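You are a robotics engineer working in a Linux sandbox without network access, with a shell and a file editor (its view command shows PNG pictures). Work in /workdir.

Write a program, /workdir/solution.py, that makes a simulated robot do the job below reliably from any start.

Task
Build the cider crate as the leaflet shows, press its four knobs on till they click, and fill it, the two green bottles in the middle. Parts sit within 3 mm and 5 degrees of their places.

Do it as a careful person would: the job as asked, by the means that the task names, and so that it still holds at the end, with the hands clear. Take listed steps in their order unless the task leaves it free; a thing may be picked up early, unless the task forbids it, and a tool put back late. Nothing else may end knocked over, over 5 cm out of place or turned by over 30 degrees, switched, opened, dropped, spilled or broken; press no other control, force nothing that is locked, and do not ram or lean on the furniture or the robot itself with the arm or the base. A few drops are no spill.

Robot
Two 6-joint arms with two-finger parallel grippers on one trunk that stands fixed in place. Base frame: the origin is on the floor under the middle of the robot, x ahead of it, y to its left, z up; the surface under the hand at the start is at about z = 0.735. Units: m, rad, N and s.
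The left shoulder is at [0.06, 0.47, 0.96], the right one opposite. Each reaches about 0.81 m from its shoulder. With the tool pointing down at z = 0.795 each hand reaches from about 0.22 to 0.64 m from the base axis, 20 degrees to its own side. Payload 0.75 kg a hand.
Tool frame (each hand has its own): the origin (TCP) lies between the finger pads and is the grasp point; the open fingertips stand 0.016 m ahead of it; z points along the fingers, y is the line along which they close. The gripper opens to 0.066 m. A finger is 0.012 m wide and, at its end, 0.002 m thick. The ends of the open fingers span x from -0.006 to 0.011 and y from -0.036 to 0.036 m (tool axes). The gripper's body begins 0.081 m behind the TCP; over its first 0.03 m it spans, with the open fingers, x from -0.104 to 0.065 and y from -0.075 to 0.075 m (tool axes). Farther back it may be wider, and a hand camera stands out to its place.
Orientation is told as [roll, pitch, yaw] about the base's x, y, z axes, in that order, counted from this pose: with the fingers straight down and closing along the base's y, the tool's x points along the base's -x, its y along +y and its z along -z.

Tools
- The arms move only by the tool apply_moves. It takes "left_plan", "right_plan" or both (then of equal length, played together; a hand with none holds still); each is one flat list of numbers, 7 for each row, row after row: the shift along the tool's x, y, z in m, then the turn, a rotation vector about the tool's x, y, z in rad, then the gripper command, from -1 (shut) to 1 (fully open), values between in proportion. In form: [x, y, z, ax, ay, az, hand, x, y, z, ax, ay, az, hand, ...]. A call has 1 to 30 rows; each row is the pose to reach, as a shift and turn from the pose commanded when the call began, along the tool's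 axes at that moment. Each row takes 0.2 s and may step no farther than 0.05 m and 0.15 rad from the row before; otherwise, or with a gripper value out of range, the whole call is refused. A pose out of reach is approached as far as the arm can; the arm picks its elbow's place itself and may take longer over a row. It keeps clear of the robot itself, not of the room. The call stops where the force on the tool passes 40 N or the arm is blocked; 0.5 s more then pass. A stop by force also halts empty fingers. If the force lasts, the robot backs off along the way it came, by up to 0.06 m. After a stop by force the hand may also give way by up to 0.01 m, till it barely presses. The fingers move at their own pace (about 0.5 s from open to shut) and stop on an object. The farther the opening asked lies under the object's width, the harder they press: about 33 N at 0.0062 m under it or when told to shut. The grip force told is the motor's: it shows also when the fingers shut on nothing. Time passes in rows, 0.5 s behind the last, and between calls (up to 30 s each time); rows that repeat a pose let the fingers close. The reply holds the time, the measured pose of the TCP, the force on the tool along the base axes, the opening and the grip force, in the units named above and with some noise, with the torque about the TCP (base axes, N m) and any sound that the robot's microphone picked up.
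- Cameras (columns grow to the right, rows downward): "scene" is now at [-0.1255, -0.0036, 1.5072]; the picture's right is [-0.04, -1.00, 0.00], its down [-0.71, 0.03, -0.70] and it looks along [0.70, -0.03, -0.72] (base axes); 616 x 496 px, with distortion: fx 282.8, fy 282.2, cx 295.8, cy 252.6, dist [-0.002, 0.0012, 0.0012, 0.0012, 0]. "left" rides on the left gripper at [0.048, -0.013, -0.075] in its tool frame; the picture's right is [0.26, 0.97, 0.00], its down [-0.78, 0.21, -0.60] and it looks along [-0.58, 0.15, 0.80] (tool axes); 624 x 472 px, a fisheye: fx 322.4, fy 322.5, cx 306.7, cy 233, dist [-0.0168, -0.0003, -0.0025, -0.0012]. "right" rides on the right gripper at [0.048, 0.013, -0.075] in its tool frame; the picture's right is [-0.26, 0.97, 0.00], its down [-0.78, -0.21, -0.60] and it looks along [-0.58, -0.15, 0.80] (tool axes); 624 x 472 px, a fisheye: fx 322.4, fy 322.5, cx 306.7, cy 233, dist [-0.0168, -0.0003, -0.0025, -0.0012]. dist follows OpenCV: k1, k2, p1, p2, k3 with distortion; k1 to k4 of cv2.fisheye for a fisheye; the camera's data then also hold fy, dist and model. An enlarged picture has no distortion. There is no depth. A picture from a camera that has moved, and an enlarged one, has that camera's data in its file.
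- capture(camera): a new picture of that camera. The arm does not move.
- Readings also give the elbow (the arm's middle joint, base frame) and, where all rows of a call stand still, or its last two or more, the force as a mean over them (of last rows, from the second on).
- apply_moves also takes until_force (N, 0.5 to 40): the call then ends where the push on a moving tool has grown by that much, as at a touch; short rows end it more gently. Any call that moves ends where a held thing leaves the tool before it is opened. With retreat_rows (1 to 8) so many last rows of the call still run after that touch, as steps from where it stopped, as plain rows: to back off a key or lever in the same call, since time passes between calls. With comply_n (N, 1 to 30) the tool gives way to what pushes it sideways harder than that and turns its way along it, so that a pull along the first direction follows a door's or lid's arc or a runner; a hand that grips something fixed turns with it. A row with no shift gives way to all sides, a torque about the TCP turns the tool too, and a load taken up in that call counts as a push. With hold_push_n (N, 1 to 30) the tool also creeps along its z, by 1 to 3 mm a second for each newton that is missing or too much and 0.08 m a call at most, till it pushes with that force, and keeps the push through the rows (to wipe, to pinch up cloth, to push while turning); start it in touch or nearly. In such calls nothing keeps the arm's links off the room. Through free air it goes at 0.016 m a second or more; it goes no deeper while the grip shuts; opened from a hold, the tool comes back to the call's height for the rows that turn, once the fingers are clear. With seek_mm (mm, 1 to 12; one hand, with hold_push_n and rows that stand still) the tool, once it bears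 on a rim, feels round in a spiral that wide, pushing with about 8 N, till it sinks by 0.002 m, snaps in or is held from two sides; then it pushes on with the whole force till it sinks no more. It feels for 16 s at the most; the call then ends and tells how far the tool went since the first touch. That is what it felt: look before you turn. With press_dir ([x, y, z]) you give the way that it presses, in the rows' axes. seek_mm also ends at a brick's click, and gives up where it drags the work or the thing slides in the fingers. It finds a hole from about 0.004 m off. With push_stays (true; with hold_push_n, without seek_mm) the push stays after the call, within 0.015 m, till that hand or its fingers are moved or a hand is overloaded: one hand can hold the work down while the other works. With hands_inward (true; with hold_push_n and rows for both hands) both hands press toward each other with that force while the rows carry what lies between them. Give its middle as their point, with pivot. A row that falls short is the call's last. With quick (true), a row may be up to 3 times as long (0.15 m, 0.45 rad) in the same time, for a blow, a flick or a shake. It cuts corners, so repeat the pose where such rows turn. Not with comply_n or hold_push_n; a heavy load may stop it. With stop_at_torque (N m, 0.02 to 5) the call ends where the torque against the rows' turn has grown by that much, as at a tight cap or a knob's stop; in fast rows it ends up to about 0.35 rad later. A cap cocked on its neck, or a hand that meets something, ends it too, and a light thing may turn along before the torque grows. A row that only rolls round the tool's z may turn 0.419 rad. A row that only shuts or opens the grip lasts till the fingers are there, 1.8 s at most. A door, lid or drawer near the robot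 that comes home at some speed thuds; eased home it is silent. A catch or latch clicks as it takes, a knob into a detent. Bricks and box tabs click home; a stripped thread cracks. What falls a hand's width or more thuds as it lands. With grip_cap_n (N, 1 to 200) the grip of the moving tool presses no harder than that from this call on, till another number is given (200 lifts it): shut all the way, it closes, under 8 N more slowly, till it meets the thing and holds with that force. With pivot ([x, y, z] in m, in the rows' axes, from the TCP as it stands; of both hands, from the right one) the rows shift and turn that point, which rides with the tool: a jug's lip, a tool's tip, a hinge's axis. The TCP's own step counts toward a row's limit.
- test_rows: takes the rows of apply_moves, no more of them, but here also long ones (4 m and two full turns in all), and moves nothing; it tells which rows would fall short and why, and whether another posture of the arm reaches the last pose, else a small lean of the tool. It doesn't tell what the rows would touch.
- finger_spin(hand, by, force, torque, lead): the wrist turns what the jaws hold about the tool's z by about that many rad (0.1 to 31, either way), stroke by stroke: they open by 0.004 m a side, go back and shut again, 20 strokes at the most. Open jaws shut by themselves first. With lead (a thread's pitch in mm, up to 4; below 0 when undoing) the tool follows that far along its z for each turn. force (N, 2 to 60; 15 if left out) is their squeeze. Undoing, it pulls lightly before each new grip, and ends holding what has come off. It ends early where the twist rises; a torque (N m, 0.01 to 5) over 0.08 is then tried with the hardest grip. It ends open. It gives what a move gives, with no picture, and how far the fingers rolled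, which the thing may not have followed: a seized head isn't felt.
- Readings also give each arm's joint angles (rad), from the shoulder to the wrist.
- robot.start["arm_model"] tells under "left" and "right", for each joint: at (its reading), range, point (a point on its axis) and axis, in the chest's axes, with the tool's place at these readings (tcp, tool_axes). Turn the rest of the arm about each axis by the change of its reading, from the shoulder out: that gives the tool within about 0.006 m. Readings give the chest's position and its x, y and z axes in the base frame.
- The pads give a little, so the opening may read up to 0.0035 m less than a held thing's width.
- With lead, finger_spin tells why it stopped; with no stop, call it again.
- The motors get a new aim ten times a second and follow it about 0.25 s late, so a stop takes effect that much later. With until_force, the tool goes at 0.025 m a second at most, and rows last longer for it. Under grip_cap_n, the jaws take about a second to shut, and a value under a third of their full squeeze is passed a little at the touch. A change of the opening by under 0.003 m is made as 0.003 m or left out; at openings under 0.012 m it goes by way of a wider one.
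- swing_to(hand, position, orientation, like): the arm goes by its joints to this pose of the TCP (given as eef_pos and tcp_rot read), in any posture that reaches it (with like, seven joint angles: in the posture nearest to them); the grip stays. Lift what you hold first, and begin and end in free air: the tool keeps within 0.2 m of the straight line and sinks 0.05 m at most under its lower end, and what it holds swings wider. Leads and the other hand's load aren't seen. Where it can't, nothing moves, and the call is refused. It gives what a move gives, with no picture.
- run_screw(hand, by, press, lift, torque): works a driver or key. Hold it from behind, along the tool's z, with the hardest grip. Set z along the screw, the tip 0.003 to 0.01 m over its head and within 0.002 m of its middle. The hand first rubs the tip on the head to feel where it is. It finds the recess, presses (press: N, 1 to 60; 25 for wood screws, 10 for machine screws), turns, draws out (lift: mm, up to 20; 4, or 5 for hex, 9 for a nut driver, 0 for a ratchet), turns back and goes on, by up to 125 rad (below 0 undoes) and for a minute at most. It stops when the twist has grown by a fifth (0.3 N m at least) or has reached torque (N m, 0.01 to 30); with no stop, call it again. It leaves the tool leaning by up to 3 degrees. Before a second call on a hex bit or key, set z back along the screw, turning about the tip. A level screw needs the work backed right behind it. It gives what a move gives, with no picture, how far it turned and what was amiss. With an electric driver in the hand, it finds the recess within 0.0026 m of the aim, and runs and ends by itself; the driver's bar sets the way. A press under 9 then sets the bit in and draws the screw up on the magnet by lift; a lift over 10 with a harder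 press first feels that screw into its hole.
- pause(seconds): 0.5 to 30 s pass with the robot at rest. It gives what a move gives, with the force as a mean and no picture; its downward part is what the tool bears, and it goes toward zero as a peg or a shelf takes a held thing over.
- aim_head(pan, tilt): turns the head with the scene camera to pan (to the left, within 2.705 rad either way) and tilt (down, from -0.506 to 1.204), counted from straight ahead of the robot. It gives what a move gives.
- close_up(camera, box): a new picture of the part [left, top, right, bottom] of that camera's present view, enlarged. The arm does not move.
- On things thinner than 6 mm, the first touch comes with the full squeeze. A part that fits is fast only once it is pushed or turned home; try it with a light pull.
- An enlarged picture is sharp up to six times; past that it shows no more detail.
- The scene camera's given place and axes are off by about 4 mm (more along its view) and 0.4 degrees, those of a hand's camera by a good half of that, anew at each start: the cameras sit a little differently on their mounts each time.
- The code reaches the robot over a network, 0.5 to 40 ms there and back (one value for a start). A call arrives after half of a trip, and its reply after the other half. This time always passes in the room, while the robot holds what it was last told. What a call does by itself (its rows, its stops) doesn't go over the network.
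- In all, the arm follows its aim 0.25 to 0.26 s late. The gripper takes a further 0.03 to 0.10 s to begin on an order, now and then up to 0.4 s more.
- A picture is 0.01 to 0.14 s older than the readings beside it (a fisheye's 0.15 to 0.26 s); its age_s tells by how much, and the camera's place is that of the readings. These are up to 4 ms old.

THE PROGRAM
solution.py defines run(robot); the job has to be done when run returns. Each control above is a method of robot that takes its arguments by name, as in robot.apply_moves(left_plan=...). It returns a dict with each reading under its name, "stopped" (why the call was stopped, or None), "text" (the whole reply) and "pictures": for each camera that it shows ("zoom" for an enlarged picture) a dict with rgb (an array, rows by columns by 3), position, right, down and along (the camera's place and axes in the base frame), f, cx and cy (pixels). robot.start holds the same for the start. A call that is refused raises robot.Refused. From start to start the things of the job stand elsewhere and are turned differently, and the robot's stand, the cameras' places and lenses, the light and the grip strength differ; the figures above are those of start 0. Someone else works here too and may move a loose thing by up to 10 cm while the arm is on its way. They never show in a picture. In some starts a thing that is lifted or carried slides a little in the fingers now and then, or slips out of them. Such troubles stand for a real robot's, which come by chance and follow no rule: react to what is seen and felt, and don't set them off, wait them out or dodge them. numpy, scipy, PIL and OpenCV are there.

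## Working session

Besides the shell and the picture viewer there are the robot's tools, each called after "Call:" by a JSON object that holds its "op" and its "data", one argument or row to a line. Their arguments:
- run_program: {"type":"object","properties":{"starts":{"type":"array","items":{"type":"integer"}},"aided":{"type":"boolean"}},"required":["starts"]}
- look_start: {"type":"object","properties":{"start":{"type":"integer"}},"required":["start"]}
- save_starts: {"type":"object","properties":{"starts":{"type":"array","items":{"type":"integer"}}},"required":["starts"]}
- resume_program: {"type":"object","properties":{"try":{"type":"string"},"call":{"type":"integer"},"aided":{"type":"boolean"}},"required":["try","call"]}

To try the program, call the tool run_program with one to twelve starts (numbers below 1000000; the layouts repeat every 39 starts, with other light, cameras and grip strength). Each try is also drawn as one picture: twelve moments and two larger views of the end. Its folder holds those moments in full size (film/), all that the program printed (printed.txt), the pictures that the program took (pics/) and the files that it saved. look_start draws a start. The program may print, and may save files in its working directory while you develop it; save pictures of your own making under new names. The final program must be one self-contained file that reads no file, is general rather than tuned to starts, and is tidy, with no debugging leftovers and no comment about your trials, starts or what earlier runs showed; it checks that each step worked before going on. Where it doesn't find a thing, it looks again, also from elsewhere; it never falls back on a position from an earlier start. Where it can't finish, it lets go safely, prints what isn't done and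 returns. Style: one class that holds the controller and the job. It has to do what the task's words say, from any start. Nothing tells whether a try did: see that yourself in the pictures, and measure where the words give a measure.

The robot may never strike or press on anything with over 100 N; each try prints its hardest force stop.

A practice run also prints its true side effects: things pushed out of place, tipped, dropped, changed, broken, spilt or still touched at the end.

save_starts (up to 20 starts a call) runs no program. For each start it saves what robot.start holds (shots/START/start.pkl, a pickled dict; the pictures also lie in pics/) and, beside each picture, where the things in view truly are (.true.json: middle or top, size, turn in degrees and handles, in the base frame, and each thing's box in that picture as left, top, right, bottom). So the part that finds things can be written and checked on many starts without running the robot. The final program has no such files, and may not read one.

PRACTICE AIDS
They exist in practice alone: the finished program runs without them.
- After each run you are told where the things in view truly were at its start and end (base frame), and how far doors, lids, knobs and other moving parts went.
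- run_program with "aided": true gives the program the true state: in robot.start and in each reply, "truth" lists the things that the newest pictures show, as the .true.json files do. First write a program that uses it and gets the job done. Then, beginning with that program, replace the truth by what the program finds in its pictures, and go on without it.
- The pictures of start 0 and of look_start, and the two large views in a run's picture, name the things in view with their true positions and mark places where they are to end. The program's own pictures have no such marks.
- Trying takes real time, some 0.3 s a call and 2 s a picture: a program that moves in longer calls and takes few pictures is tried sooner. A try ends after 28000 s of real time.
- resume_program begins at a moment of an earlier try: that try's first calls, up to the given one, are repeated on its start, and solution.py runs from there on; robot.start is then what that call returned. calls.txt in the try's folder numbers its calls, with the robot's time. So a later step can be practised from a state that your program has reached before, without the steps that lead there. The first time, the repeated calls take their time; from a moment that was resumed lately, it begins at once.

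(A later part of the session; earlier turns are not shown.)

View /workdir/v/a.jpg

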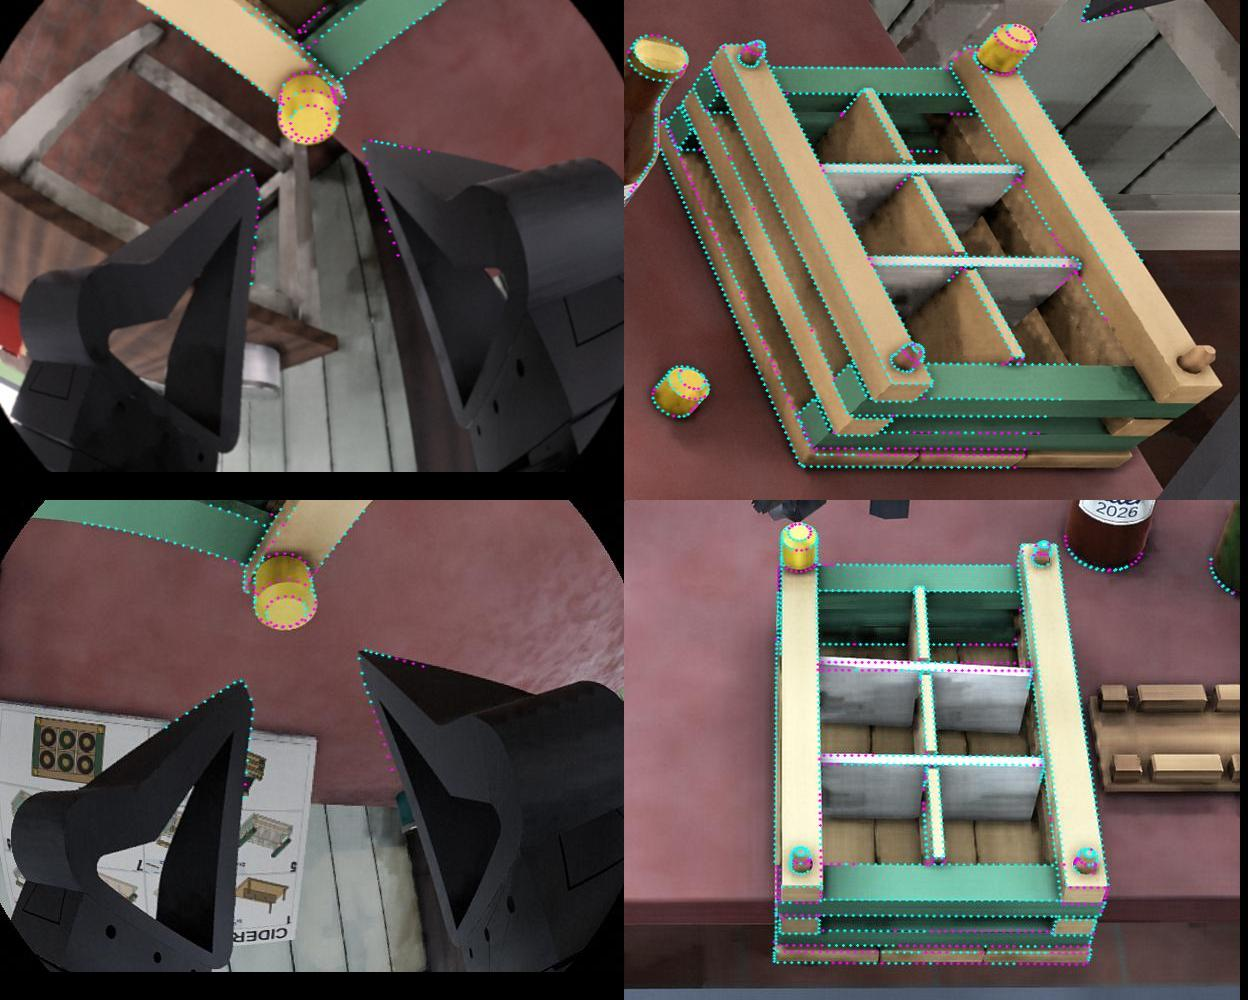

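```bash
cd /workdir && wc -l src/*.py && cat src/p5_job.py | sed -n 1,420p
```

```text
  560 src/p1_geometry.py
  115 src/p2_finding.py
  249 src/p3_arms.py
  134 src/p4_kit.py
  884 src/p5_job.py
 1942 total


# ---------------------------------------------------------------- the job

ON_TABLE = np.array([1, 1, 0.02, 0.05, 0.05, 8])    # a spread, scaled by that of the position
IN_HAND = np.array([0.002, 0.0008, 0.002, 0.01, 0.012, 0.01])       # along the tool's axes
ALONG_PADS = np.array([1, 0, 1, 0, 1, 0])           # the errors that shutting fingers leave as they are
IN_CRATE = np.array([0.002, 0.002, 0.002, 0.03, 0.03, 0.02])
SOUGHT = ("long", "short", "leaflet", "divider", "bottle", "knob")      # in this order
SEATED = 0.003, np.radians(5)           # how far a part may be off its place, and tilted
PATIENCE = 70                           # moves and fresh looks, at the most
LOOKOUTS = [(0.47, 0.3), (0.44, 0.5), (0.42, 0.12), (0.3, 0.35)]     # on either side of the table


class CrateBuilder:
    """Keeps the model of the table and of both arms, and does the job with it."""

    def __init__(self, robot):
        self.robot = robot
        self.things = []
        self.crate = body_of(SHAPES["crate"], pose(), "crate")
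        self.head = self.head_belief = self.lens = self.table = None
        self.station = None                 # where the crate is to stand while it is built
        self.fresh = False                  # whether nothing has been moved since the last survey
        self.setbacks = 0                   # since the last part went into its place
        self.snapped = False                # whether the knob in hand was heard to go home
        self.room = {site.name: room_in_crate(site.kind, site.pose, site.step) for site in SITES}
        self.arms = {name: self.new_arm(name) for name in HANDS}
        self.note(robot.start)

    def new_arm(self, name):
        start = self.robot.start
        hand = body_of(None, pose())
        return Record(
            name=name, shoulder=np.add(start["chest position"], start["arm_model"][name]["point"][1]),
            errors=np.zeros(len(ERROR_SPREAD)), doubt=np.diag(ERROR_SPREAD ** 2), last_look=pose(),
            command=None, headings=np.ones(6), trims=np.zeros((2, 6)),
            grip=FULL_OPENING, held=None, load=0.0, mount=None, hand=hand,
            links=[body_of(link_shape(UPPER_ARM, 0.045), pose()),
                   body_of(link_shape(FOREARM, 0.036), pose()), hand])

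    # ------------------------------------------------------------ moving

    def note(self, reply):
        """Take in the readings of a reply."""
        self.snapped |= "snap" in str(reply.get("heard"))
        for name, arm in self.arms.items():
            axes = Rotation.from_euler("xyz", reply[name + "_tcp_rot"]).as_matrix() @ DOWN
            arm.reading = pose(reply[name + "_eef_pos"], axes)
            arm.joints = joints_of(arm, arm.reading)
            arm.opening = reply[name + "_opening"]
            arm.force = np.array(reply[name + "_contact_force"])
            self.update_links(arm)

    def update_links(self, arm):
        arm.links[0].pose, arm.links[1].pose, _ = link_poses(arm, arm.joints + arm.errors[:6])
        arm.hand.pose = true_tool(arm, arm.joints, arm.errors)
        arm.hand.shape = hand_shape(round(1000 * arm.opening, 1))
        ride_along(self.things)

    def swing(self, arm, command):
        """Go by the joints to a commanded pose; rows are counted from it afterwards."""
        orientation = Rotation.from_matrix(command[:3, :3] @ DOWN).as_euler("xyz")
        reply = self.robot.swing_to(hand=arm.name, position=command[:3, 3].tolist(),
                                    orientation=orientation.tolist())
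        self.note(reply)
        arm.command = arm.reading if reply["stopped"] else command

    def send(self, arm, commands, **options):
        """Command a series of poses, in as many rows and calls as that takes."""
        poses = [arm.command]
        for command in commands:
            start, step = poses[-1], twist(inverse(poses[-1]) @ command)
            count = 1 + int(max(length(step[:3]) / 0.045, length(step[3:]) / 0.13))
            poses += [start @ untwist(step * (k + 1) / count) for k in range(count)]
        for first in range(1, len(poses), 22):
            chunk, back = poses[first:first + 22], inverse(arm.command)
            rows = [(*twist(back @ command), 2 * arm.grip / FULL_OPENING - 1) for command in chunk]
            reply = self.robot.apply_moves(**{arm.name + "_plan": np.ravel(rows).tolist()}, **options)
            self.note(reply)
            arm.command = chunk[-1]
            if reply["stopped"]:
                holding = arm.joints + joint_lag(arm, arm.joints[None], 0, arm.load)[0]
                self.swing(arm, link_poses(arm, holding)[2])
                break
        return reply

    def follow(self, arm, joints, free=True, push=0.0):
        """Take the arm through rows of joint readings, leading each joint by what it will lag.

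        In free air, what the joints still miss at the end trims that lead for later moves.
        """
        for _ in range(10):
            rows = slowed(arm, joints) if arm.load > HEAVY else joints
            rows, last, headings = np.vstack([rows, rows[-1], rows[-1]]), arm.joints, []
            for row in rows:
                moving = np.abs(row - last) > 0.0012
                arm.headings = np.where(moving, np.sign(row - last), arm.headings)
                last = np.where(moving, row, last)
                headings.append(arm.headings)
            headings = np.array(headings)
            if push:
                headings = np.sign(np.round(joint_lag(arm, rows, 0, -push) - joint_lag(arm, rows, 0, 0), 3))
            aims = rows + joint_lag(arm, rows, headings, arm.load - push)
            aims += np.where(headings > 0, arm.trims[1], arm.trims[0])
            aims[:, 2] = np.maximum(aims[:, 2], CRANK + 0.15)
            reply = self.send(arm, link_poses(arm, aims)[2])
            if not reply["stopped"] or arm.load < HEAVY or burden(arm, arm.reading, arm.load) < EASY_BURDEN:
                break
            joints = joints[length(joints - arm.joints).argmin():]
        if reply["stopped"]:
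            raise RuntimeError(f"the {arm.name} arm was stopped: {reply['stopped']}")
        if free:
            gains = 0.6 + 0.25 * np.outer((-1, 1), arm.headings)
            arm.trims = np.clip(arm.trims + gains * (joints[-1] - arm.joints), -0.04, 0.04)
        return reply

    def move(self, arm, goal, free=True):
        self.follow(arm, joints_for(arm, sweep(arm, arm.hand.pose, goal, 0.012)), free)

    def lower(self, arm, frame, goal, stops, span):
        """Ease a frame on the tool down onto its goal, and return how far above it it ended.

        stops are pairs of a height and of how far off the frame may be there, sideways. With
        None for that, it may be touching something, and is not pulled into line.
        """
        trims = arm.trims
        for height, slack in stops:
            for _ in range(5 if slack else 1):
                self.follow(arm, [gentle_joints(arm, frame, raised(goal, height), span)])
                if not slack:
                    arm.trims = np.clip(arm.trims, trims - 0.005, trims + 0.005)
                here = arm.hand.pose @ frame
                miss = (here - goal)[:3, 3]
                if miss[2] > height + 0.007:
                    arm.trims = trims
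                    return miss[2]
                if slack and length(miss[:2]) + span * abs(wrap(yaw_of(here) - yaw_of(goal))) < slack:
                    break
            if slack:
                trims = arm.trims
        arm.trims = trims
        return miss[2]

    def set_grip(self, arm, opening):
        arm.grip = min(opening, FULL_OPENING)
        self.send(arm, [arm.command])

    def other(self, arm):
        return self.arms[HANDS[arm.name == HANDS[0]]]

    def others(self, thing):
        """The things that are neither this one nor riding on it."""
        return [other for other in self.things
                if other is not thing and (thing is None or other.carrier is not thing)]

    def with_riders(self, thing):
        return [other for other in self.things if other is thing or other.carrier is thing]

    def weight(self, thing):
        return sum(KIT[other.kind].weight for other in self.with_riders(thing))

    def route(self, arm, start, goal, thing=None, seat=None):
        """The best way up, across and down between two poses, or None if there is none."""
        maps = height_maps(self.others(thing))
        load = np.zeros((0, 3)) if thing is None else carry(seat, skin(thing.shape))
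        opening = max(arm.opening, arm.grip) if thing is None else KIT[thing.kind].width
        best, least, weight = None, np.inf, 0 if thing is None else self.weight(thing)
        for lift, reach in product((0, 0.02, 0.045, 0.075, 0.11, 0.15, 0.19), (0.575, 0.53, 0.48)):
            level = max(start[2, 3], goal[2, 3]) + lift
            corners = [start, raised(start, level - start[2, 3]), raised(goal, level - goal[2, 3]), goal]
            legs = [sweep(arm, a, b, 0.012) for a, b in zip(corners, corners[1:])]
            path = np.concatenate([legs[0], legs[0][-1:], legs[1], legs[1][-1:], legs[2]])
            limits = [length(wrist_of(arm, end)) - 0.8 * length(path[:, :3, 3] - end[:3, 3]) for end in (start, goal)]
            path = within_reach(arm, path, np.maximum(reach, np.maximum(*limits)))
            gone = [length(path[:, :3, 3] - end[:3, 3]) for end in (start, goal)]
            cost = (3 * length(np.diff(path[:, :3, 3], axis=0)).sum() + strain(arm, path[1:], weight).mean())
            if cost >= least or np.abs(np.diff(joints_for(arm, path), axis=0)).max() > 0.35:
                continue
            points = np.concatenate([arm_points(arm, path, opening), carry(path, load)], 1)
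            under_way = np.minimum(*[length(path[:, :2, 3] - end[:2, 3]) for end in (start, goal)])
            points[..., 2] -= np.minimum(0.5 * under_way, 0.014)[:, None]
            crowd = crowding(maps, points)
            cost += np.where(np.minimum(*gone) < 0.015, np.minimum(crowd, 3), crowd).sum()
            if cost < least:
                best, least = path, cost
        return best

    def travel(self, arm, goal):
        path = self.route(arm, arm.hand.pose, goal, arm.held, arm.held and arm.held.seat)
        if path is None:
            raise RuntimeError(f"the {arm.name} arm has no way to {goal[:3, 3].round(3)}")
        self.follow(arm, joints_for(arm, path[::-2][::-1]))

    def rest_pose(self, arm):
        return tool_at(arm.shoulder + (0.2, 0.08 * np.sign(arm.shoulder[1]), 0.08), 0.0)

    def park(self, arm):
        if length(arm.hand.pose[:3, 3] - self.rest_pose(arm)[:3, 3]) > 0.05:
            self.travel(arm, self.rest_pose(arm))

    # ------------------------------------------------------------ seeing

    def view(self, picture, body, mount):
        built = [thing for thing in self.things if thing.site or thing is self.crate]
        rims = cv2.morphologyEx(height_maps(built)[0], cv2.MORPH_CLOSE, np.ones((31, 31), np.uint8))
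        return Record(picture=picture, body=body, mount=mount, things=self.things, rims=rims,
                      image=cv2.GaussianBlur(picture["rgb"].astype(np.float32), (0, 0), 0.7),
                      robot=[link for arm in self.arms.values() for link in arm.links])

    def hand_view(self, arm):
        picture = self.robot.capture(camera=arm.name)["pictures"][arm.name]
        if arm.mount is None:
            arm.mount = inverse(arm.reading) @ camera_pose(picture)
        return self.view(picture, arm.hand, arm.mount)

    def scene_view(self, points):
        """A close-up from the head that takes in these points."""
        pixels = project(self.lens, carry(inverse(self.head.pose), points))
        low, high, whole = pixels.min(0), pixels.max(0), np.array(self.lens["rgb"].shape[1::-1])
        size = whole * np.clip(((high - low + 8) / whole).max(), 1 / 6, 1)
        corner = np.clip((low + high - size) / 2, 0, whole - size)
        reply = self.robot.close_up(camera="scene", box=[int(v) for v in (*corner, *(corner + size))])
        return self.view(reply["pictures"]["zoom"], self.head, pose())

    def table_views(self):
        return [self.scene_view([(x, y, z) for x, z in ((0.2, TABLE), (0.82, TABLE + 0.18)) for y in band])
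                for band in ((0.1, 0.7), (-0.25, 0.3), (-0.7, -0.1))]

    def all_of(self, kind):
        return [thing for thing in self.things if thing.kind == kind]

    def parts(self):
        return [thing for thing in self.things if thing.kind not in ("rack", "leaflet")]

    def forget(self, thing):
        self.things[:] = self.others(thing)

    def settle(self, views, thing, spread, reach=16):
        """Fit one thing on the table, with whatever rides on it, to the views.

        The first thing of all has to tell the errors of the head's camera as well.
        """
        group = self.with_riders(thing)
        ride_along(group)
        beliefs = [belief(thing, spread * ON_TABLE)] + [self.head_belief] * (len(self.things) == 1)
        return fit_poses(views, group, beliefs, (reach,))

    def search(self, views, kind):
        """Add things of a kind that show in the views and are not known yet, the clearest first."""
        found, rack = [], self.all_of("rack")
        for place in sightings(views, kind, self.table, KIT[kind].count + 3):
            if kind == "divider" and (not rack or length((place - rack[0].pose)[:3, 3]) < 0.05):
                place = raised(place, RACK_BED)
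            thing = body_of(SHAPES.get(kind, SHAPES["brown"]), place, kind)
            self.things.append(thing)
            if kind == "bottle":
                thing.glass = glass_colour(views, thing)
                thing.shape = SHAPES[thing.glass]
            if kind in ("leaflet", "divider"):
                self.settle(views, thing, np.array([0.03, 0.006, 0.006, 0.006, 0.006, 0.006]), 50)
            fit = self.settle(views, thing, 0.006)
            self.forget(thing)
            if confirmed(fit, thing):
                found.append((agreement(fit, thing) * np.trace(fit.found[id(thing)]) ** 0.3, thing))
        for _, thing in sorted(found, key=lambda pair: -pair[0]):
            tops = height_maps([other for other in self.things if other.kind != "rack"])[0]
            inside = carry(thing.pose, 0.8 * thing.shape.points)
            if kind in self.missing() and (inside[:, 2] < read_map(tops, inside)).mean() < 0.1:
                self.things.append(thing)
        for thing in self.all_of(kind):
            if not thing.carrier:
                self.settle(views, thing, 0.004)

    def find_crate(self, views):
        """Find the crate by its colour, or else near where it was, with what is built on it."""
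        last, group = self.crate.pose, [thing for thing in self.things if thing.carrier is self.crate]
        self.forget(self.crate)
        places = sightings(views, "crate", self.table, 3)
        self.things += [self.crate, *group]
        shifts = sorted(product(np.arange(-0.12, 0.13, 0.03), repeat=2), key=length)
        for place in places + [shifted(last, (x, y, 0)) for x, y in shifts if group]:
            self.crate.pose = upright(*place[:3, 3], yaw_of(last) + wrap(yaw_of(place) - yaw_of(last), np.pi))
            self.settle(views, self.crate, 0.012, 36)
            if confirmed(self.settle(views, self.crate, 0.003), self.crate):
                return
        self.crate.pose = last
        ride_along(self.things)
        raise RuntimeError("the crate is not to be seen")

    def missing(self):
        return [kind for kind in SOUGHT if len(self.all_of(kind)) < KIT[kind].count]

    def survey(self):
        """Check the whole table from the head, and look for whatever is gone or not yet known."""
        for arm in self.arms.values():
            self.park(arm)
        views = self.table_views()
        if self.table is None:
            self.table = table_top(views)
        for thing in self.parts():
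            if not thing.carrier and thing is not self.crate and refuted(self.settle(views, thing, 0.003), thing):
                self.forget(thing)
        if not self.all_of("crate") or not (self.crate.carrier or confirmed(self.settle(views, self.crate, 0.003), self.crate)):
            self.find_crate(views)
        for kind in (kind for _ in range(3) for kind in self.missing()):
            self.search(views, kind)
            standing = [thing for thing in self.parts() if not thing.carrier]
            fit_poses(views, self.parts(), [self.head_belief] + [belief(thing, 0.004 * ON_TABLE) for thing in standing], ())
        self.place_rack()
        self.fresh = True

    def place_rack(self):
        """The rack is known by the two dividers that stand in it."""
        places = [thing.pose for thing in self.all_of("divider") if not thing.carrier]
        if len(places) == 2 and length((places[0] - places[1])[:3, 3]) < 0.06:
            self.things[:] = [thing for thing in self.things if thing.kind != "rack"]
            middle = (places[0] + places[1])[:2, 3] / 2
            self.things.append(body_of(SHAPES["rack"], upright(*middle, TABLE, yaw_of(places[0])), "rack"))

    def look_around(self):
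        """Search with the hands' cameras for what the head cannot see."""
        for (x, y), arm in product(LOOKOUTS, sorted(self.arms.values(), key=lambda arm: arm.shoulder[1])):
            if set(self.missing()) - {"leaflet"}:
                self.park(self.other(arm))
                self.travel(arm, tool_at((x, y * np.sign(arm.shoulder[1]), 1.0), 0.0, 0.15))
                views = self.look(arm).views
                for kind in self.missing():
                    self.search(views, kind)
        for kind in set(self.missing()) - {"leaflet"}:
            raise RuntimeError(f"a {kind} is not to be found")

    def start_up(self):
        """Swing the arms out of the head's sight, find the things and learn the cameras' errors."""
        for arm in self.arms.values():
            self.swing(arm, self.rest_pose(arm))
        self.robot.aim_head(pan=0.0, tilt=0.92)
        self.lens = self.robot.capture(camera="scene")["pictures"]["scene"]
        self.head = body_of(None, camera_pose(self.lens))
        self.head_belief = belief(self.head, (0.004, 0.004, 0.009, 0.007, 0.007, 0.007))
        self.survey()
        for arm in self.arms.values():
            self.travel(arm, tool_at(arm.shoulder * (1, 0.75, 1) + (0.26, 0, 0.04), 0.0))
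            self.find_mount(arm)
            self.look(arm)
            self.park(arm)

    def find_mount(self, arm):
        """Measure where the camera sits on the hand, from the open fingers in its picture."""
        view = self.hand_view(arm)
        camera = body_of(None, arm.hand.pose @ arm.mount)
        view.body, view.mount, view.things = camera, pose(), []
        fit_poses([view], [arm.hand], [belief(camera, [0.003] * 3 + [0.004] * 3)], (24, 10))
        arm.mount = inverse(arm.hand.pose) @ camera.pose

    def look(self, arm, beliefs=(), scene=()):
        """Measure the hand, and the things that have beliefs, against all that is in sight.

        The hand's own camera is used, and the head's as well if there are things to aim it at.
        What is seen of the hand corrects the arm's errors, as in a Kalman filter.
        """
        moved = twist(inverse(arm.last_look) @ arm.reading)
        keep = np.exp(-(length(moved[:3]) + 0.2 * length(moved[3:])) / 0.12)
        fading = np.ones(len(arm.errors))
        fading[PASSING] = keep
        arm.errors = arm.errors * fading
        arm.doubt = arm.doubt * np.outer(fading, fading) + np.diag((1 - fading ** 2) * ERROR_SPREAD ** 2)
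        arm.last_look = arm.reading
        self.update_links(arm)
        views = [self.hand_view(arm)]
        if scene:
            views.append(self.scene_view(np.vstack([carry(body.pose, body.shape.points) for body in scene])))
        slopes = error_slopes(arm)
        doubt, before = slopes @ arm.doubt @ slopes.T, arm.hand.pose
        reach = int(np.clip(900 * np.sqrt(np.trace(doubt[3:, 3:])), 18, 50))
        fit = fit_poses(views, [*self.parts(), arm.hand], [belief(arm.hand, doubt), *beliefs], (reach, 12))
        gain = arm.doubt @ slopes.T @ np.linalg.inv(doubt)
        settled = fit.scatter[id(arm.hand)] + np.diag([0.0004] * 3 + [0.002] * 3) ** 2
        arm.errors = arm.errors + gain @ twist(inverse(before) @ arm.hand.pose)
        arm.doubt = arm.doubt + gain @ (settled - doubt) @ gain.T
        for thing in self.things:
            if thing.carrier:
                thing.seat = inverse(thing.carrier.pose) @ thing.pose
        self.update_links(arm)
        return Record(views=views, **vars(fit))

    def check(self, fit, needed):
        """Make sure that a look showed the needed things, and left none of the others in doubt."""
        for thing in self.parts():
            if any(thing is other for other in needed):
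                gone = refuted(fit, thing) or not (self.fresh or confirmed(fit, thing))
            else:
                gone = (not self.fresh and not thing.carrier and refuted(fit, thing) and
                        refuted(self.settle(fit.views, thing, 0.003), thing))
            if gone:
                if not thing.site and thing is not self.crate:
                    self.forget(thing)
                raise RuntimeError(f"a {thing.kind} is not where it was")

    # ------------------------------------------------------------ planning

    def open_sites(self):
        taken = {thing.site for thing in self.things}
        return [site for site in SITES if site.name not in taken]

    def under_way(self):
        """The things that are in a hand, or wait in the crate for the other hand."""
        return [thing for thing in self.things if thing.carrier and not thing.site and thing is not self.crate]

    def loose(self, site):
        """The things that could go to a site; one that is under way comes before all others."""
        def fitting(things):
            return [thing for thing in things if (thing.kind, thing.glass, thing.site) == (site.kind, site.glass, None)]

        return fitting(self.under_way()) or fitting(self.things)

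    def free_sites(self):
        """The open sites of the step in hand; those at which a thing is waiting come last."""
        sites = [site for site in self.open_sites() if site.step == self.open_sites()[0].step]
        waiting = [thing.seat for thing in self.under_way() if thing.carrier is self.crate]
```

```bash
cd /workdir && sed -n 420,884p src/p5_job.py
```

```text
        waiting = [thing.seat for thing in self.under_way() if thing.carrier is self.crate]
        return [site for site in sites
                if all(length((seat - site.pose)[:2, 3]) > 0.03 for seat in waiting)] or sites

    def next_sites(self):
        """The sites to fill next; for knobs and bottles only the one farthest from them."""
        sites = self.free_sites()
        if sites[0].kind not in ROUND:
            return sites
        stock = np.mean([thing.pose[:3, 3] for thing in self.all_of(sites[0].kind) if not thing.site], 0)
        shoulder = min((arm.shoulder for arm in self.arms.values()), key=lambda point: length(point - stock))
        return [max(sites, key=lambda site: (any(thing.glass == site.glass for thing in self.under_way()),
                                             length((self.crate.pose @ site.pose)[:3, 3] - shoulder)))]

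    def effort(self, arm, spec, tools, costs, load, rise, maps):
        """Add to the costs of tool poses their strain, also higher by rise, and their want of room.

        Poses that are sure to cost more than the best may be passed over, and count as impossible.
        """
        costs = np.broadcast_to(costs, tools.shape[:-2])
        order = np.flatnonzero(np.isfinite(costs + stretch(arm, tools, load)))
        poses, result = tools.reshape(-1, 4, 4)[order], np.full(costs.shape, np.inf)
        costs = costs.flat[order] + np.maximum(*[strain(arm, raised(poses, height), load) for height in (0, rise)])
        ranks = np.argsort(costs)[:np.isfinite(costs).sum()]
        for chunk in np.array_split(ranks, 1 + len(ranks) // 180):
            if len(chunk) and costs[chunk[0]] < result.min():
                points = arm_points(arm, poses[chunk], spec.width + FINGER_ROOM)
                result.flat[order[chunk]] = costs[chunk] + crowding(maps, points)
        return result

    def plan(self, thing, goals, rise, penalties=0.0):
        """The ways to bring a thing to one of the goals in a single go; if it is held, in that grip."""
        spec, turns, load = KIT[thing.kind], turns_of(thing.kind), self.weight(thing)
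        maps = height_maps(self.others(thing))
        near = height_maps(self.things) if thing is self.crate else maps
        ends = (goals[:, None] @ turns).reshape(-1, 4, 4)
        penalties = np.repeat(np.broadcast_to(penalties, len(goals)), len(turns))
        clear, ways = spec.top - spec.grip + 0.03, []
        for arm in self.arms.values():
            if arm.held is thing:
                grips, costs = inverse(thing.seat)[None], np.zeros(1)
            elif self.other(arm).held is thing:
                continue
            else:
                grips, costs = all_grips(thing.kind)
                tools = thing.pose @ grips
                costs = costs + np.maximum(burden(arm, tools, load) - EASY_BURDEN, 0) * 3
                costs = self.effort(arm, spec, tools, costs, 0.0, clear, near)
                grips, costs = grips[costs.argmin(0), np.arange(grips.shape[1])], costs.min(0)
            grips, costs = grips[np.isfinite(costs)], costs[np.isfinite(costs)]
            totals = self.effort(arm, spec, ends @ grips[:, None], costs[:, None] + penalties, load, max(rise, clear), maps)
            ways += [Record(arm=arm, thing=thing, spec=spec, grip=grip, site=None, final=False, goal=ends[total.argmin()],
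                            rise=rise, choice=total.argmin() // len(turns), cost=total.min())
                     for grip, total in zip(grips, totals) if np.isfinite(total).any()]
        return ways

    def lift_off(self, arm, thing, tool):
        """The two poses by which a hand gets a thing clear of what is round it, or None.

        Where the shoulder is too weak to lift it, the thing is first slid nearer on the table.
        """
        nearer = within_strength(arm, tool, self.weight(thing))
        slide = (nearer - tool)[:3, 3]
        points = carry(thing.pose, skin(thing.shape)) + np.linspace(0, 1, 5)[:, None, None] * slide
        tops = read_map(height_maps(self.others(thing))[1], points) - points[..., 2]
        if thing.carrier is self.crate:
            tops[:] = TABLE + next(rims[0] for kind, _, rims, _ in STEPS if kind == thing.kind) - thing.pose[2, 3]
        if length(slide) and tops[1:].max() > 0.003:
            return None
        return raised(nearer, 0.004 * bool(length(slide))), raised(nearer, max(0.025, tops.max() + HOVER))

    def best_way(self, ways):
        """The cheapest of the ways for which the arm has routes, or None.

        After setbacks chance has a say as well, so that a way that fails is not tried for ever.
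        """
        luck = np.random.default_rng(self.setbacks).random(len(ways)) * max(self.setbacks - 1, 0)
        for index in np.argsort([way.cost for way in ways] + luck)[:12]:
            way = ways[index]
            arm, start = way.arm, way.thing.pose @ way.grip
            lifted = [start] if arm.held else self.lift_off(arm, way.thing, start)
            if lifted is None:
                continue
            legs = [(lifted[-1], raised(way.goal @ way.grip, max(way.rise, 0.025)), way.thing, inverse(way.grip))]
            legs += [(arm.hand.pose, raised(start, way.spec.top - way.spec.grip + 0.03))] * (not arm.held)
            if all(self.route(arm, *leg) is not None for leg in legs):
                return way
        return None

    def ways_in(self, things, sites, penalties=None):
        """Ways to bring things straight to one of the sites: to stay, or with penalties only to wait."""
        goals = self.crate.pose @ np.array([site.pose for site in sites])
        ways = [way for thing in things for way in
                self.plan(thing, goals, sites[0].entries[0] + HOVER, 0.0 if penalties is None else penalties)]
        for way in ways:
            way.site, way.final = sites[way.choice], penalties is None
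        return ways

    def onward(self, places, sites):
        """The cost of bringing a thing from each of the places (rows) to each of the sites."""
        frame = self.crate.pose if self.at_station() else self.station
        (grips, costs), load, totals = all_grips(sites[0].kind), KIT[sites[0].kind].weight, []
        for arm in self.arms.values():
            give = np.array([(self.room[site.name] + strain(arm, raised(frame @ site.pose, site.entries[0] + HOVER) @ grips, load)).min(0)
                             for site in sites])
            useful = np.isfinite(give).any(0)
            take = strain(arm, places[:, None, None] @ grips[:, useful], load).min(1) + costs[useful]
            totals.append((take[:, None] + give[:, useful]).min(-1, initial=HOPELESS))
        return np.min(totals, 0)

    def ways_aside(self, thing, sites=(), shunned=()):
        """Ways to a free spot, from which the thing can go on with ease to one of the sites.

        Without sites, it is put where it best fills the gap that the rest of its kind leave.
        """
        spots = spots_on(self.table, thing.shape, 0.025, 1 if thing.kind in ROUND else 6)
        in_place = self.things + [body_of(SHAPES["crate"], self.station, "crate")]
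        spots = spots[~np.any([in_the_way(thing, spots, other) for other in in_place], 0)]
        for place in shunned:
            spots = spots[length((spots - place)[:, :2, 3]) > ELBOW_ROOM + 0.02]
        costs = HANDLING.get(thing.kind, 0) * (1 + thing.moves) + 2 * length(spots[:, :2, 3] - thing.pose[:2, 3])
        later = [site for site in self.open_sites() if (site.kind, site.glass) == (thing.kind, thing.glass)]
        if sites:
            costs += self.onward(spots, sites).min(1)
        elif later:
            rest = [other.pose for other in self.loose(later[0]) if other is not thing]
            table = self.onward(np.reshape(rest, (-1, 4, 4)), later).clip(0, 8)
            tables = [np.delete(table, column, 1) for column in range(len(later))]
            left = np.array([table[linear_sum_assignment(table)].sum() for table in tables])
            costs += (self.onward(spots, later).clip(0, 10) + left - left.min()).min(1)
        return self.plan(thing, spots[costs < HOPELESS], HOVER, costs[costs < HOPELESS])

    def at_station(self):
        return not self.crate.carrier and alike(self.crate.pose, self.station, 0.015)

    def ways_on(self, sites):
        """Ways toward the sites: straight there or, where that is hard, to the other hand."""
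        kind, things = sites[0].kind, self.loose(sites[0])
        ways = self.ways_in(things, sites)
        if kind in HANDLING and min([way.cost for way in ways], default=np.inf) > 4:
            ways += [way for thing in things for way in self.ways_aside(thing, sites)]
            spare = [site for site in self.free_sites() if all(site is not other for other in sites)]
            if spare and not any(thing.carrier is self.crate for thing in things):
                onward = self.onward(self.crate.pose @ np.array([site.pose for site in spare]), sites)
                ways += self.ways_in(things, spare, HANDLING[kind] + onward.min(1))
        return ways

    def make_room(self, things):
        """A way to take off a bottle that stands near one of the things, or None."""
        places = [thing.pose for thing in things]
        gaps = [(min(length((bottle.pose - place)[:2, 3]) for place in places), bottle)
                for bottle in self.all_of("bottle") if not bottle.carrier]
        for gap, bottle in sorted(gaps, key=lambda pair: pair[0]):
            way = 0 < gap < ELBOW_ROOM and self.best_way(self.ways_aside(bottle, (), places))
            if way:
                return way
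        return None

    def next_way(self):
        """The next single move that the job needs, or None if none can be found."""
        if self.at_station():
            sites = self.next_sites()
            things, ways = self.loose(sites[0]), self.ways_on(sites)
        else:
            things = [other for other in self.others(self.crate)
                      if other.kind in HANDLING and in_the_way(self.crate, self.station, other)]
            ways = ([way for thing in things for way in self.ways_aside(thing)] if things else
                    self.plan(self.crate, self.station[None], HOVER))
        held = next((arm.held for arm in self.arms.values() if arm.held), None)
        if not held:
            return self.best_way(ways) or self.make_room(things or [self.crate])
        hopeful = self.setbacks < 2 or held.kind not in HANDLING
        way = hopeful and self.best_way([way for way in ways if way.thing is held])
        return way or held.kind in HANDLING and self.best_way(self.ways_aside(held))

    def rehearse(self, station, limit):
        """What the rest of the job costs with the crate at a station, played through in a copy of the model."""
        model, total = copy(self), 0.0
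        model.things, model.crate, model.arms = deepcopy((self.things, self.crate, self.arms))
        model.station, model.setbacks = station, 0
        while model.open_sites():
            way = total < limit and model.next_way()
            if not way:
                return total + HOPELESS * len(model.open_sites())
            total += way.cost + (way.thing is model.crate) * self.crate_handling()
            way.arm.held, way.thing.carrier, way.thing.pose = None, None, way.goal
            model.arrived(way)
        return total

    def crate_handling(self):
        return HANDLING["crate"] * (self.weight(self.crate) / KIT["crate"].weight) ** 3

    def rough_costs(self, frames):
        """A quick guess at the cost of the rest of the job for each crate pose, the first being its own."""
        tops, arms = height_maps(self.others(self.crate))[0], self.arms.values()
        room = room_in_crate("crate", pose(), self.open_sites()[0].step)
        lifting = np.array([rough_effort(arm, "crate", frames, room, 0.06, tops) for arm in arms])
        costs = ((lifting + lifting[:, :1].clip(0, 12)).min(0) + self.crate_handling() +
                 2 * length(frames[:, :2, 3] - self.crate.pose[:2, 3]) +
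                 sum(in_the_way(self.crate, frames, other) * 1.5 * HANDLING.get(other.kind, HOPELESS)
                     for other in self.others(self.crate)))
        costs[0] = HOPELESS * bool(self.crate.carrier)
        for site in self.open_sites():
            stock = np.reshape([thing.pose for thing in self.loose(site)], (-1, 4, 4))
            open_ = costs < HOPELESS
            costs[open_] += np.min([
                rough_effort(arm, site.kind, frames[open_] @ site.pose, self.room[site.name], site.entries[0] + HOVER, tops) +
                np.mean(rough_effort(arm, site.kind, stock, 0.0, 0.0) > 4) * 1.5 * HANDLING.get(site.kind, HOPELESS)
                for arm in arms], 0)
        return costs

    def choose_station(self):
        """Rehearse the job at the most promising places for the crate, and settle on the best."""
        frames = np.concatenate([self.crate.pose[None], spots_on(self.table, self.crate.shape, 0.018, 12)])
        tried, least = [], np.inf
        for frame in frames[np.argsort(self.rough_costs(frames))]:
            if len(tried) >= (4 if least < HOPELESS else 30):
                break
            if not any(alike(frame, other, 0.03) for other in tried):
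                tried.append(frame)
                total = self.rehearse(frame, min(least, HOPELESS))
                if total < least:
                    least, self.station = total, frame

    # ------------------------------------------------------------ handling

    def pick(self, way):
        """Grip a thing and lift it clear."""
        arm, thing, spec = way.arm, way.thing, way.spec
        rise, pads = spec.top - spec.grip, pose((0, 0, 0.008))
        arm.grip = spec.width + 2 * FINGER_ROOM
        self.travel(arm, raised(thing.pose @ way.grip, rise + 0.03))
        if thing.carrier is self.crate:
            beliefs = [belief(thing, 0.5 * IN_CRATE, self.crate), belief(self.crate, 0.002 * ON_TABLE)]
            self.check(self.look(arm, beliefs, self.with_riders(self.crate)), [self.crate])
        else:
            self.check(self.look(arm, [belief(thing, 0.003 * ON_TABLE)]), [thing])
        arm.grip = spec.width + FINGER_ROOM
        stops = [(rise + 0.008, 0.004), (0.007, 0.0025), (0.0, 0.002)]
        if self.lower(arm, pads, thing.pose @ way.grip @ pads, stops, 0.03) > 0.005:
            raise RuntimeError(f"the fingers did not get down round a {thing.kind}")
        self.set_grip(arm, 0.0)
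        if not -0.005 < arm.opening - spec.width < 0.003:
            if thing is not self.crate and self.setbacks > 1:
                self.forget(thing)
            raise RuntimeError(f"the fingers closed to {arm.opening:.4f} m on a {thing.kind}")
        off = twist(inverse(thing.pose @ way.grip) @ arm.hand.pose) * ALONG_PADS
        thing.carrier, thing.seat = arm.hand, inverse(way.grip @ untwist(off))
        arm.held, arm.load = thing, self.weight(thing)
        self.lift(arm)

    def lift(self, arm):
        """Get the held thing clear of what is round it."""
        poses = self.lift_off(arm, arm.held, arm.hand.pose)
        if poses is None:
            raise RuntimeError(f"a {arm.held.kind} is too far off to be lifted")
        path = np.concatenate([sweep(arm, a, b, 0.012) for a, b in zip((arm.hand.pose, *poses), poses)])
        self.follow(arm, joints_for(arm, within_reach(arm, path, FARTHEST + 0.004)))

    def release(self, arm):
        """Let go, and lift the hand clear."""
        spec = KIT[arm.held.kind]
        arm.held.carrier, arm.held, arm.load = None, None, 0.0
        self.follow(arm, [arm.joints], free=False)
        self.set_grip(arm, spec.width + FINGER_ROOM)
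        self.move(arm, raised(arm.hand.pose, spec.top - spec.grip + 0.03))

    def set_down(self, way, base, target):
        """Measure the held thing over its target on the base, and ease it down; again if it sticks."""
        arm, thing = way.arm, way.thing
        entries = way.site.entries if way.site else []
        stops = [(way.rise - HOVER + height, slack) for height, slack in ((0.008, 0.002), (0.004, 0.001 if entries else 0.002))]
        height = stops[-1][0]
        while height > 0:
            close = any(-0.004 < height - entry < 0.013 for entry in entries)
            height = max(height - (0.003 if close else 0.01), -0.002)
            stops.append((height, None))
        bodies = [thing, base] if way.site else [thing]
        for attempt in range(4):
            for doubt in (1, 3, 10)[attempt > 0:]:
                beliefs = [belief(arm.hand, doubt * IN_HAND, thing)] + [belief(body, 0.002 * ON_TABLE) for body in bodies[1:]]
                fit = self.look(arm, beliefs, bodies)
                if confirmed(fit, thing):
                    break
            self.check(fit, bodies[1:])
            if self.lower(arm, thing.seat, base.pose @ target, stops, thing.shape.high[0]) < 0.005:
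                return
            self.move(arm, raised(base.pose @ target, way.rise) @ inverse(thing.seat))
        raise RuntimeError(f"a {thing.kind} does not go down")

    def press(self, knob):
        """Set the shut fingertips on a knob, and push a little harder each time till it snaps on."""
        tips, spec, options = pose((0.006, 0, 0.016)), KIT["knob"], []
        grips, costs = all_grips("knob")
        top = raised(knob.pose, KNOB_HEIGHT)
        tools = pose(top[:3, 3], grips[..., :3, :3]) @ inverse(tips)
        luck = np.random.default_rng(self.setbacks).random(tools.shape[:2]) * self.setbacks
        for arm in self.arms.values():
            turning = length((tools - arm.hand.pose)[..., :3, :].reshape(*luck.shape, -1))
            totals = self.effort(arm, spec, tools, 2 * costs + 0.5 * turning + luck, 0.0, 0.03, height_maps(self.others(knob)))
            options.append((totals.min(), arm, tools.reshape(-1, 4, 4)[totals.argmin()]))
        cost, arm, tool = min(options, key=lambda option: option[0])
        if not np.isfinite(cost):
            raise RuntimeError("a knob cannot be reached")
        self.park(self.other(arm))
        arm.grip = spec.width + FINGER_ROOM
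        self.travel(arm, raised(tool, 0.022))
        beliefs = [belief(self.crate, 0.002 * ON_TABLE)]
        self.check(self.look(arm, beliefs, [self.crate]), [self.crate])
        goal = pose(raised(knob.pose, KNOB_HEIGHT)[:3, 3], tool[:3, :3])
        arm.grip, self.snapped = 0.0, False
        self.lower(arm, tips, goal, [(0.011, 0.003), (0.006, 0.0015), (0.0, None)], 0.01)
        joints = arm.joints
        for push in (8, 13, 18, 22, 26, 30, 34, 38):
            if self.snapped or length((arm.hand.pose @ tips - goal)[:3, 3]) > 0.009:
                break
            self.follow(arm, [joints], free=False, push=push)
        knob.pressed = self.snapped
        if not knob.pressed and (arm.hand.pose @ tips - goal)[2, 3] < -0.007 and self.setbacks > 1:
            self.forget(knob)
        self.follow(arm, [joints], free=False)
        self.move(arm, raised(arm.hand.pose, 0.025))
        if not knob.pressed:
            raise RuntimeError("a knob does not click")
        self.setbacks = 0

    def arrived(self, way):
        """Enter in the model that a thing has come to the end of its way."""
        thing = way.thing
        thing.moves += 1
        if way.site:
            thing.carrier, thing.site = self.crate, way.site.name if way.final or thing.pressed else None
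            thing.seat = inverse(self.crate.pose) @ thing.pose
        ride_along(self.things)

    def inspect(self, way, base, target):
        """See that a thing that was let go is there, and tell whether it sits as it should."""
        thing = way.thing
        for doubt in (1, 4):
            thing.pose = base.pose @ target
            fit = self.look(way.arm, [belief(thing, doubt * IN_CRATE, base), belief(base, 0.002 * ON_TABLE)]
                            if way.site else [belief(thing, doubt * 0.003 * ON_TABLE)], self.parts())
            if not refuted(fit, thing):
                break
        else:
            self.forget(thing)
            raise RuntimeError(f"a {thing.kind} is not where it was put")
        off = inverse(base.pose @ target) @ thing.pose
        sits = length(off[:3, 3]) < SEATED[0] + 0.002 * (thing.kind == "bottle") and tilt_of(off) < SEATED[1]
        if way.site and thing.kind != "bottle" and (sits or not confirmed(fit, thing)):
            thing.pose = base.pose @ target
        return fit, sits or not confirmed(fit, thing)

    def transfer(self, way):
        """Take a thing to its place in the crate, or to a spot on the table."""
        arm, thing = way.arm, way.thing
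        base = self.crate if way.site else body_of(None, pose())
        target = inverse(base.pose) @ way.goal
        self.park(self.other(arm))
        if not arm.held:
            self.pick(way)
        self.travel(arm, raised(way.goal, max(way.rise, 0.025)) @ inverse(thing.seat))
        self.snapped = False
        self.set_down(way, base, target)
        thing.pose, thing.pressed = base.pose @ target, self.snapped
        self.release(arm)
        self.fresh = False
        if thing.kind == "knob" and way.site:       # it shows too faintly there; its click is its check
            self.arrived(way)
            return
        fit, sits = self.inspect(way, base, target)
        way.final &= sits or thing.moves > 3
        self.arrived(way)
        if way.final:
            self.setbacks = 0
        self.check(fit, [])

    def recover(self):
        """After trouble: let go of what is not held well, lift the hands clear and look anew."""
        for arm in self.arms.values():
            thing = arm.held
            if thing and arm.opening < 0.6 * KIT[thing.kind].width:
                thing.carrier, arm.held, arm.load = None, None, 0.0
                thing.pose = upright(*thing.pose[:2, 3], TABLE, yaw_of(thing.pose))
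                ride_along(self.things)
            if not arm.held:
                self.set_grip(arm, max(arm.grip, arm.opening + FINGER_ROOM))
            if arm.held:
                self.lift(arm)
            elif arm.hand.pose[2, 3] < TABLE + 0.25:
                self.move(arm, within_reach(arm, raised(arm.hand.pose, 0.05), FARTHEST))
        self.survey()
        self.station = None

    # ------------------------------------------------------------ the order of work

    def unpressed(self):
        return [knob for knob in self.all_of("knob") if knob.site and not knob.pressed]

    def advance(self):
        """Do the next single thing that the job needs."""
        self.look_around()
        if self.unpressed():
            self.press(self.unpressed()[0])
            return
        if self.station is None:
            self.choose_station()
        way = self.next_way()
        if not way:
            raise RuntimeError(f"there is no way to bring a {self.open_sites()[0].kind} to its place")
        self.transfer(way)

    def work(self):
        """Do the job, getting over troubles as they come. Returns what stopped it, if anything."""
        trouble = None
        for _ in range(PATIENCE):
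            try:
                if trouble:
                    print("Looking anew:", trouble)
                    self.recover()
                    trouble = None
                elif any(arm.mount is None for arm in self.arms.values()):
                    self.start_up()
                elif self.open_sites():
                    self.advance()
                else:
                    for arm in self.arms.values():
                        self.park(arm)
                    return None
            except Exception as error:
                trouble = error
                self.setbacks += 1
                if self.setbacks > 6:
                    break
        return trouble or "it takes too many moves"

    def let_go(self, arm):
        """Put down what a hand still holds: on a free spot or, failing that, where it is."""
        thing = arm.held
        self.station = self.crate.pose
        with suppress(Exception):
            self.transfer(self.best_way(self.ways_aside(thing)))
        if arm.held:
            stops = [(height, None) for height in np.arange(thing.pose[2, 3] - TABLE, -0.004, -0.004)]
            self.lower(arm, thing.seat, upright(*thing.pose[:2, 3], TABLE, yaw_of(thing.pose)), stops, 0.03)
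            self.release(arm)

    def run(self):
        """Do the job, or as much of it as can be done, and say how it ended."""
        trouble = self.work()
        if not trouble:
            print("The crate is built, its knobs have clicked and it is filled.")
            return
        for arm in self.arms.values():
            with suppress(Exception):
                if arm.held:
                    self.let_go(arm)
                self.park(arm)
        left = [site.kind for site in self.open_sites()]
        print(f"Stopped: {trouble}. Knobs not pressed home: {len(self.unpressed())}. Not in place:",
              ", ".join(f"{left.count(kind)} x {kind}" for kind in dict.fromkeys(left)) or "nothing")


def run(robot):
    CrateBuilder(robot).run()
```

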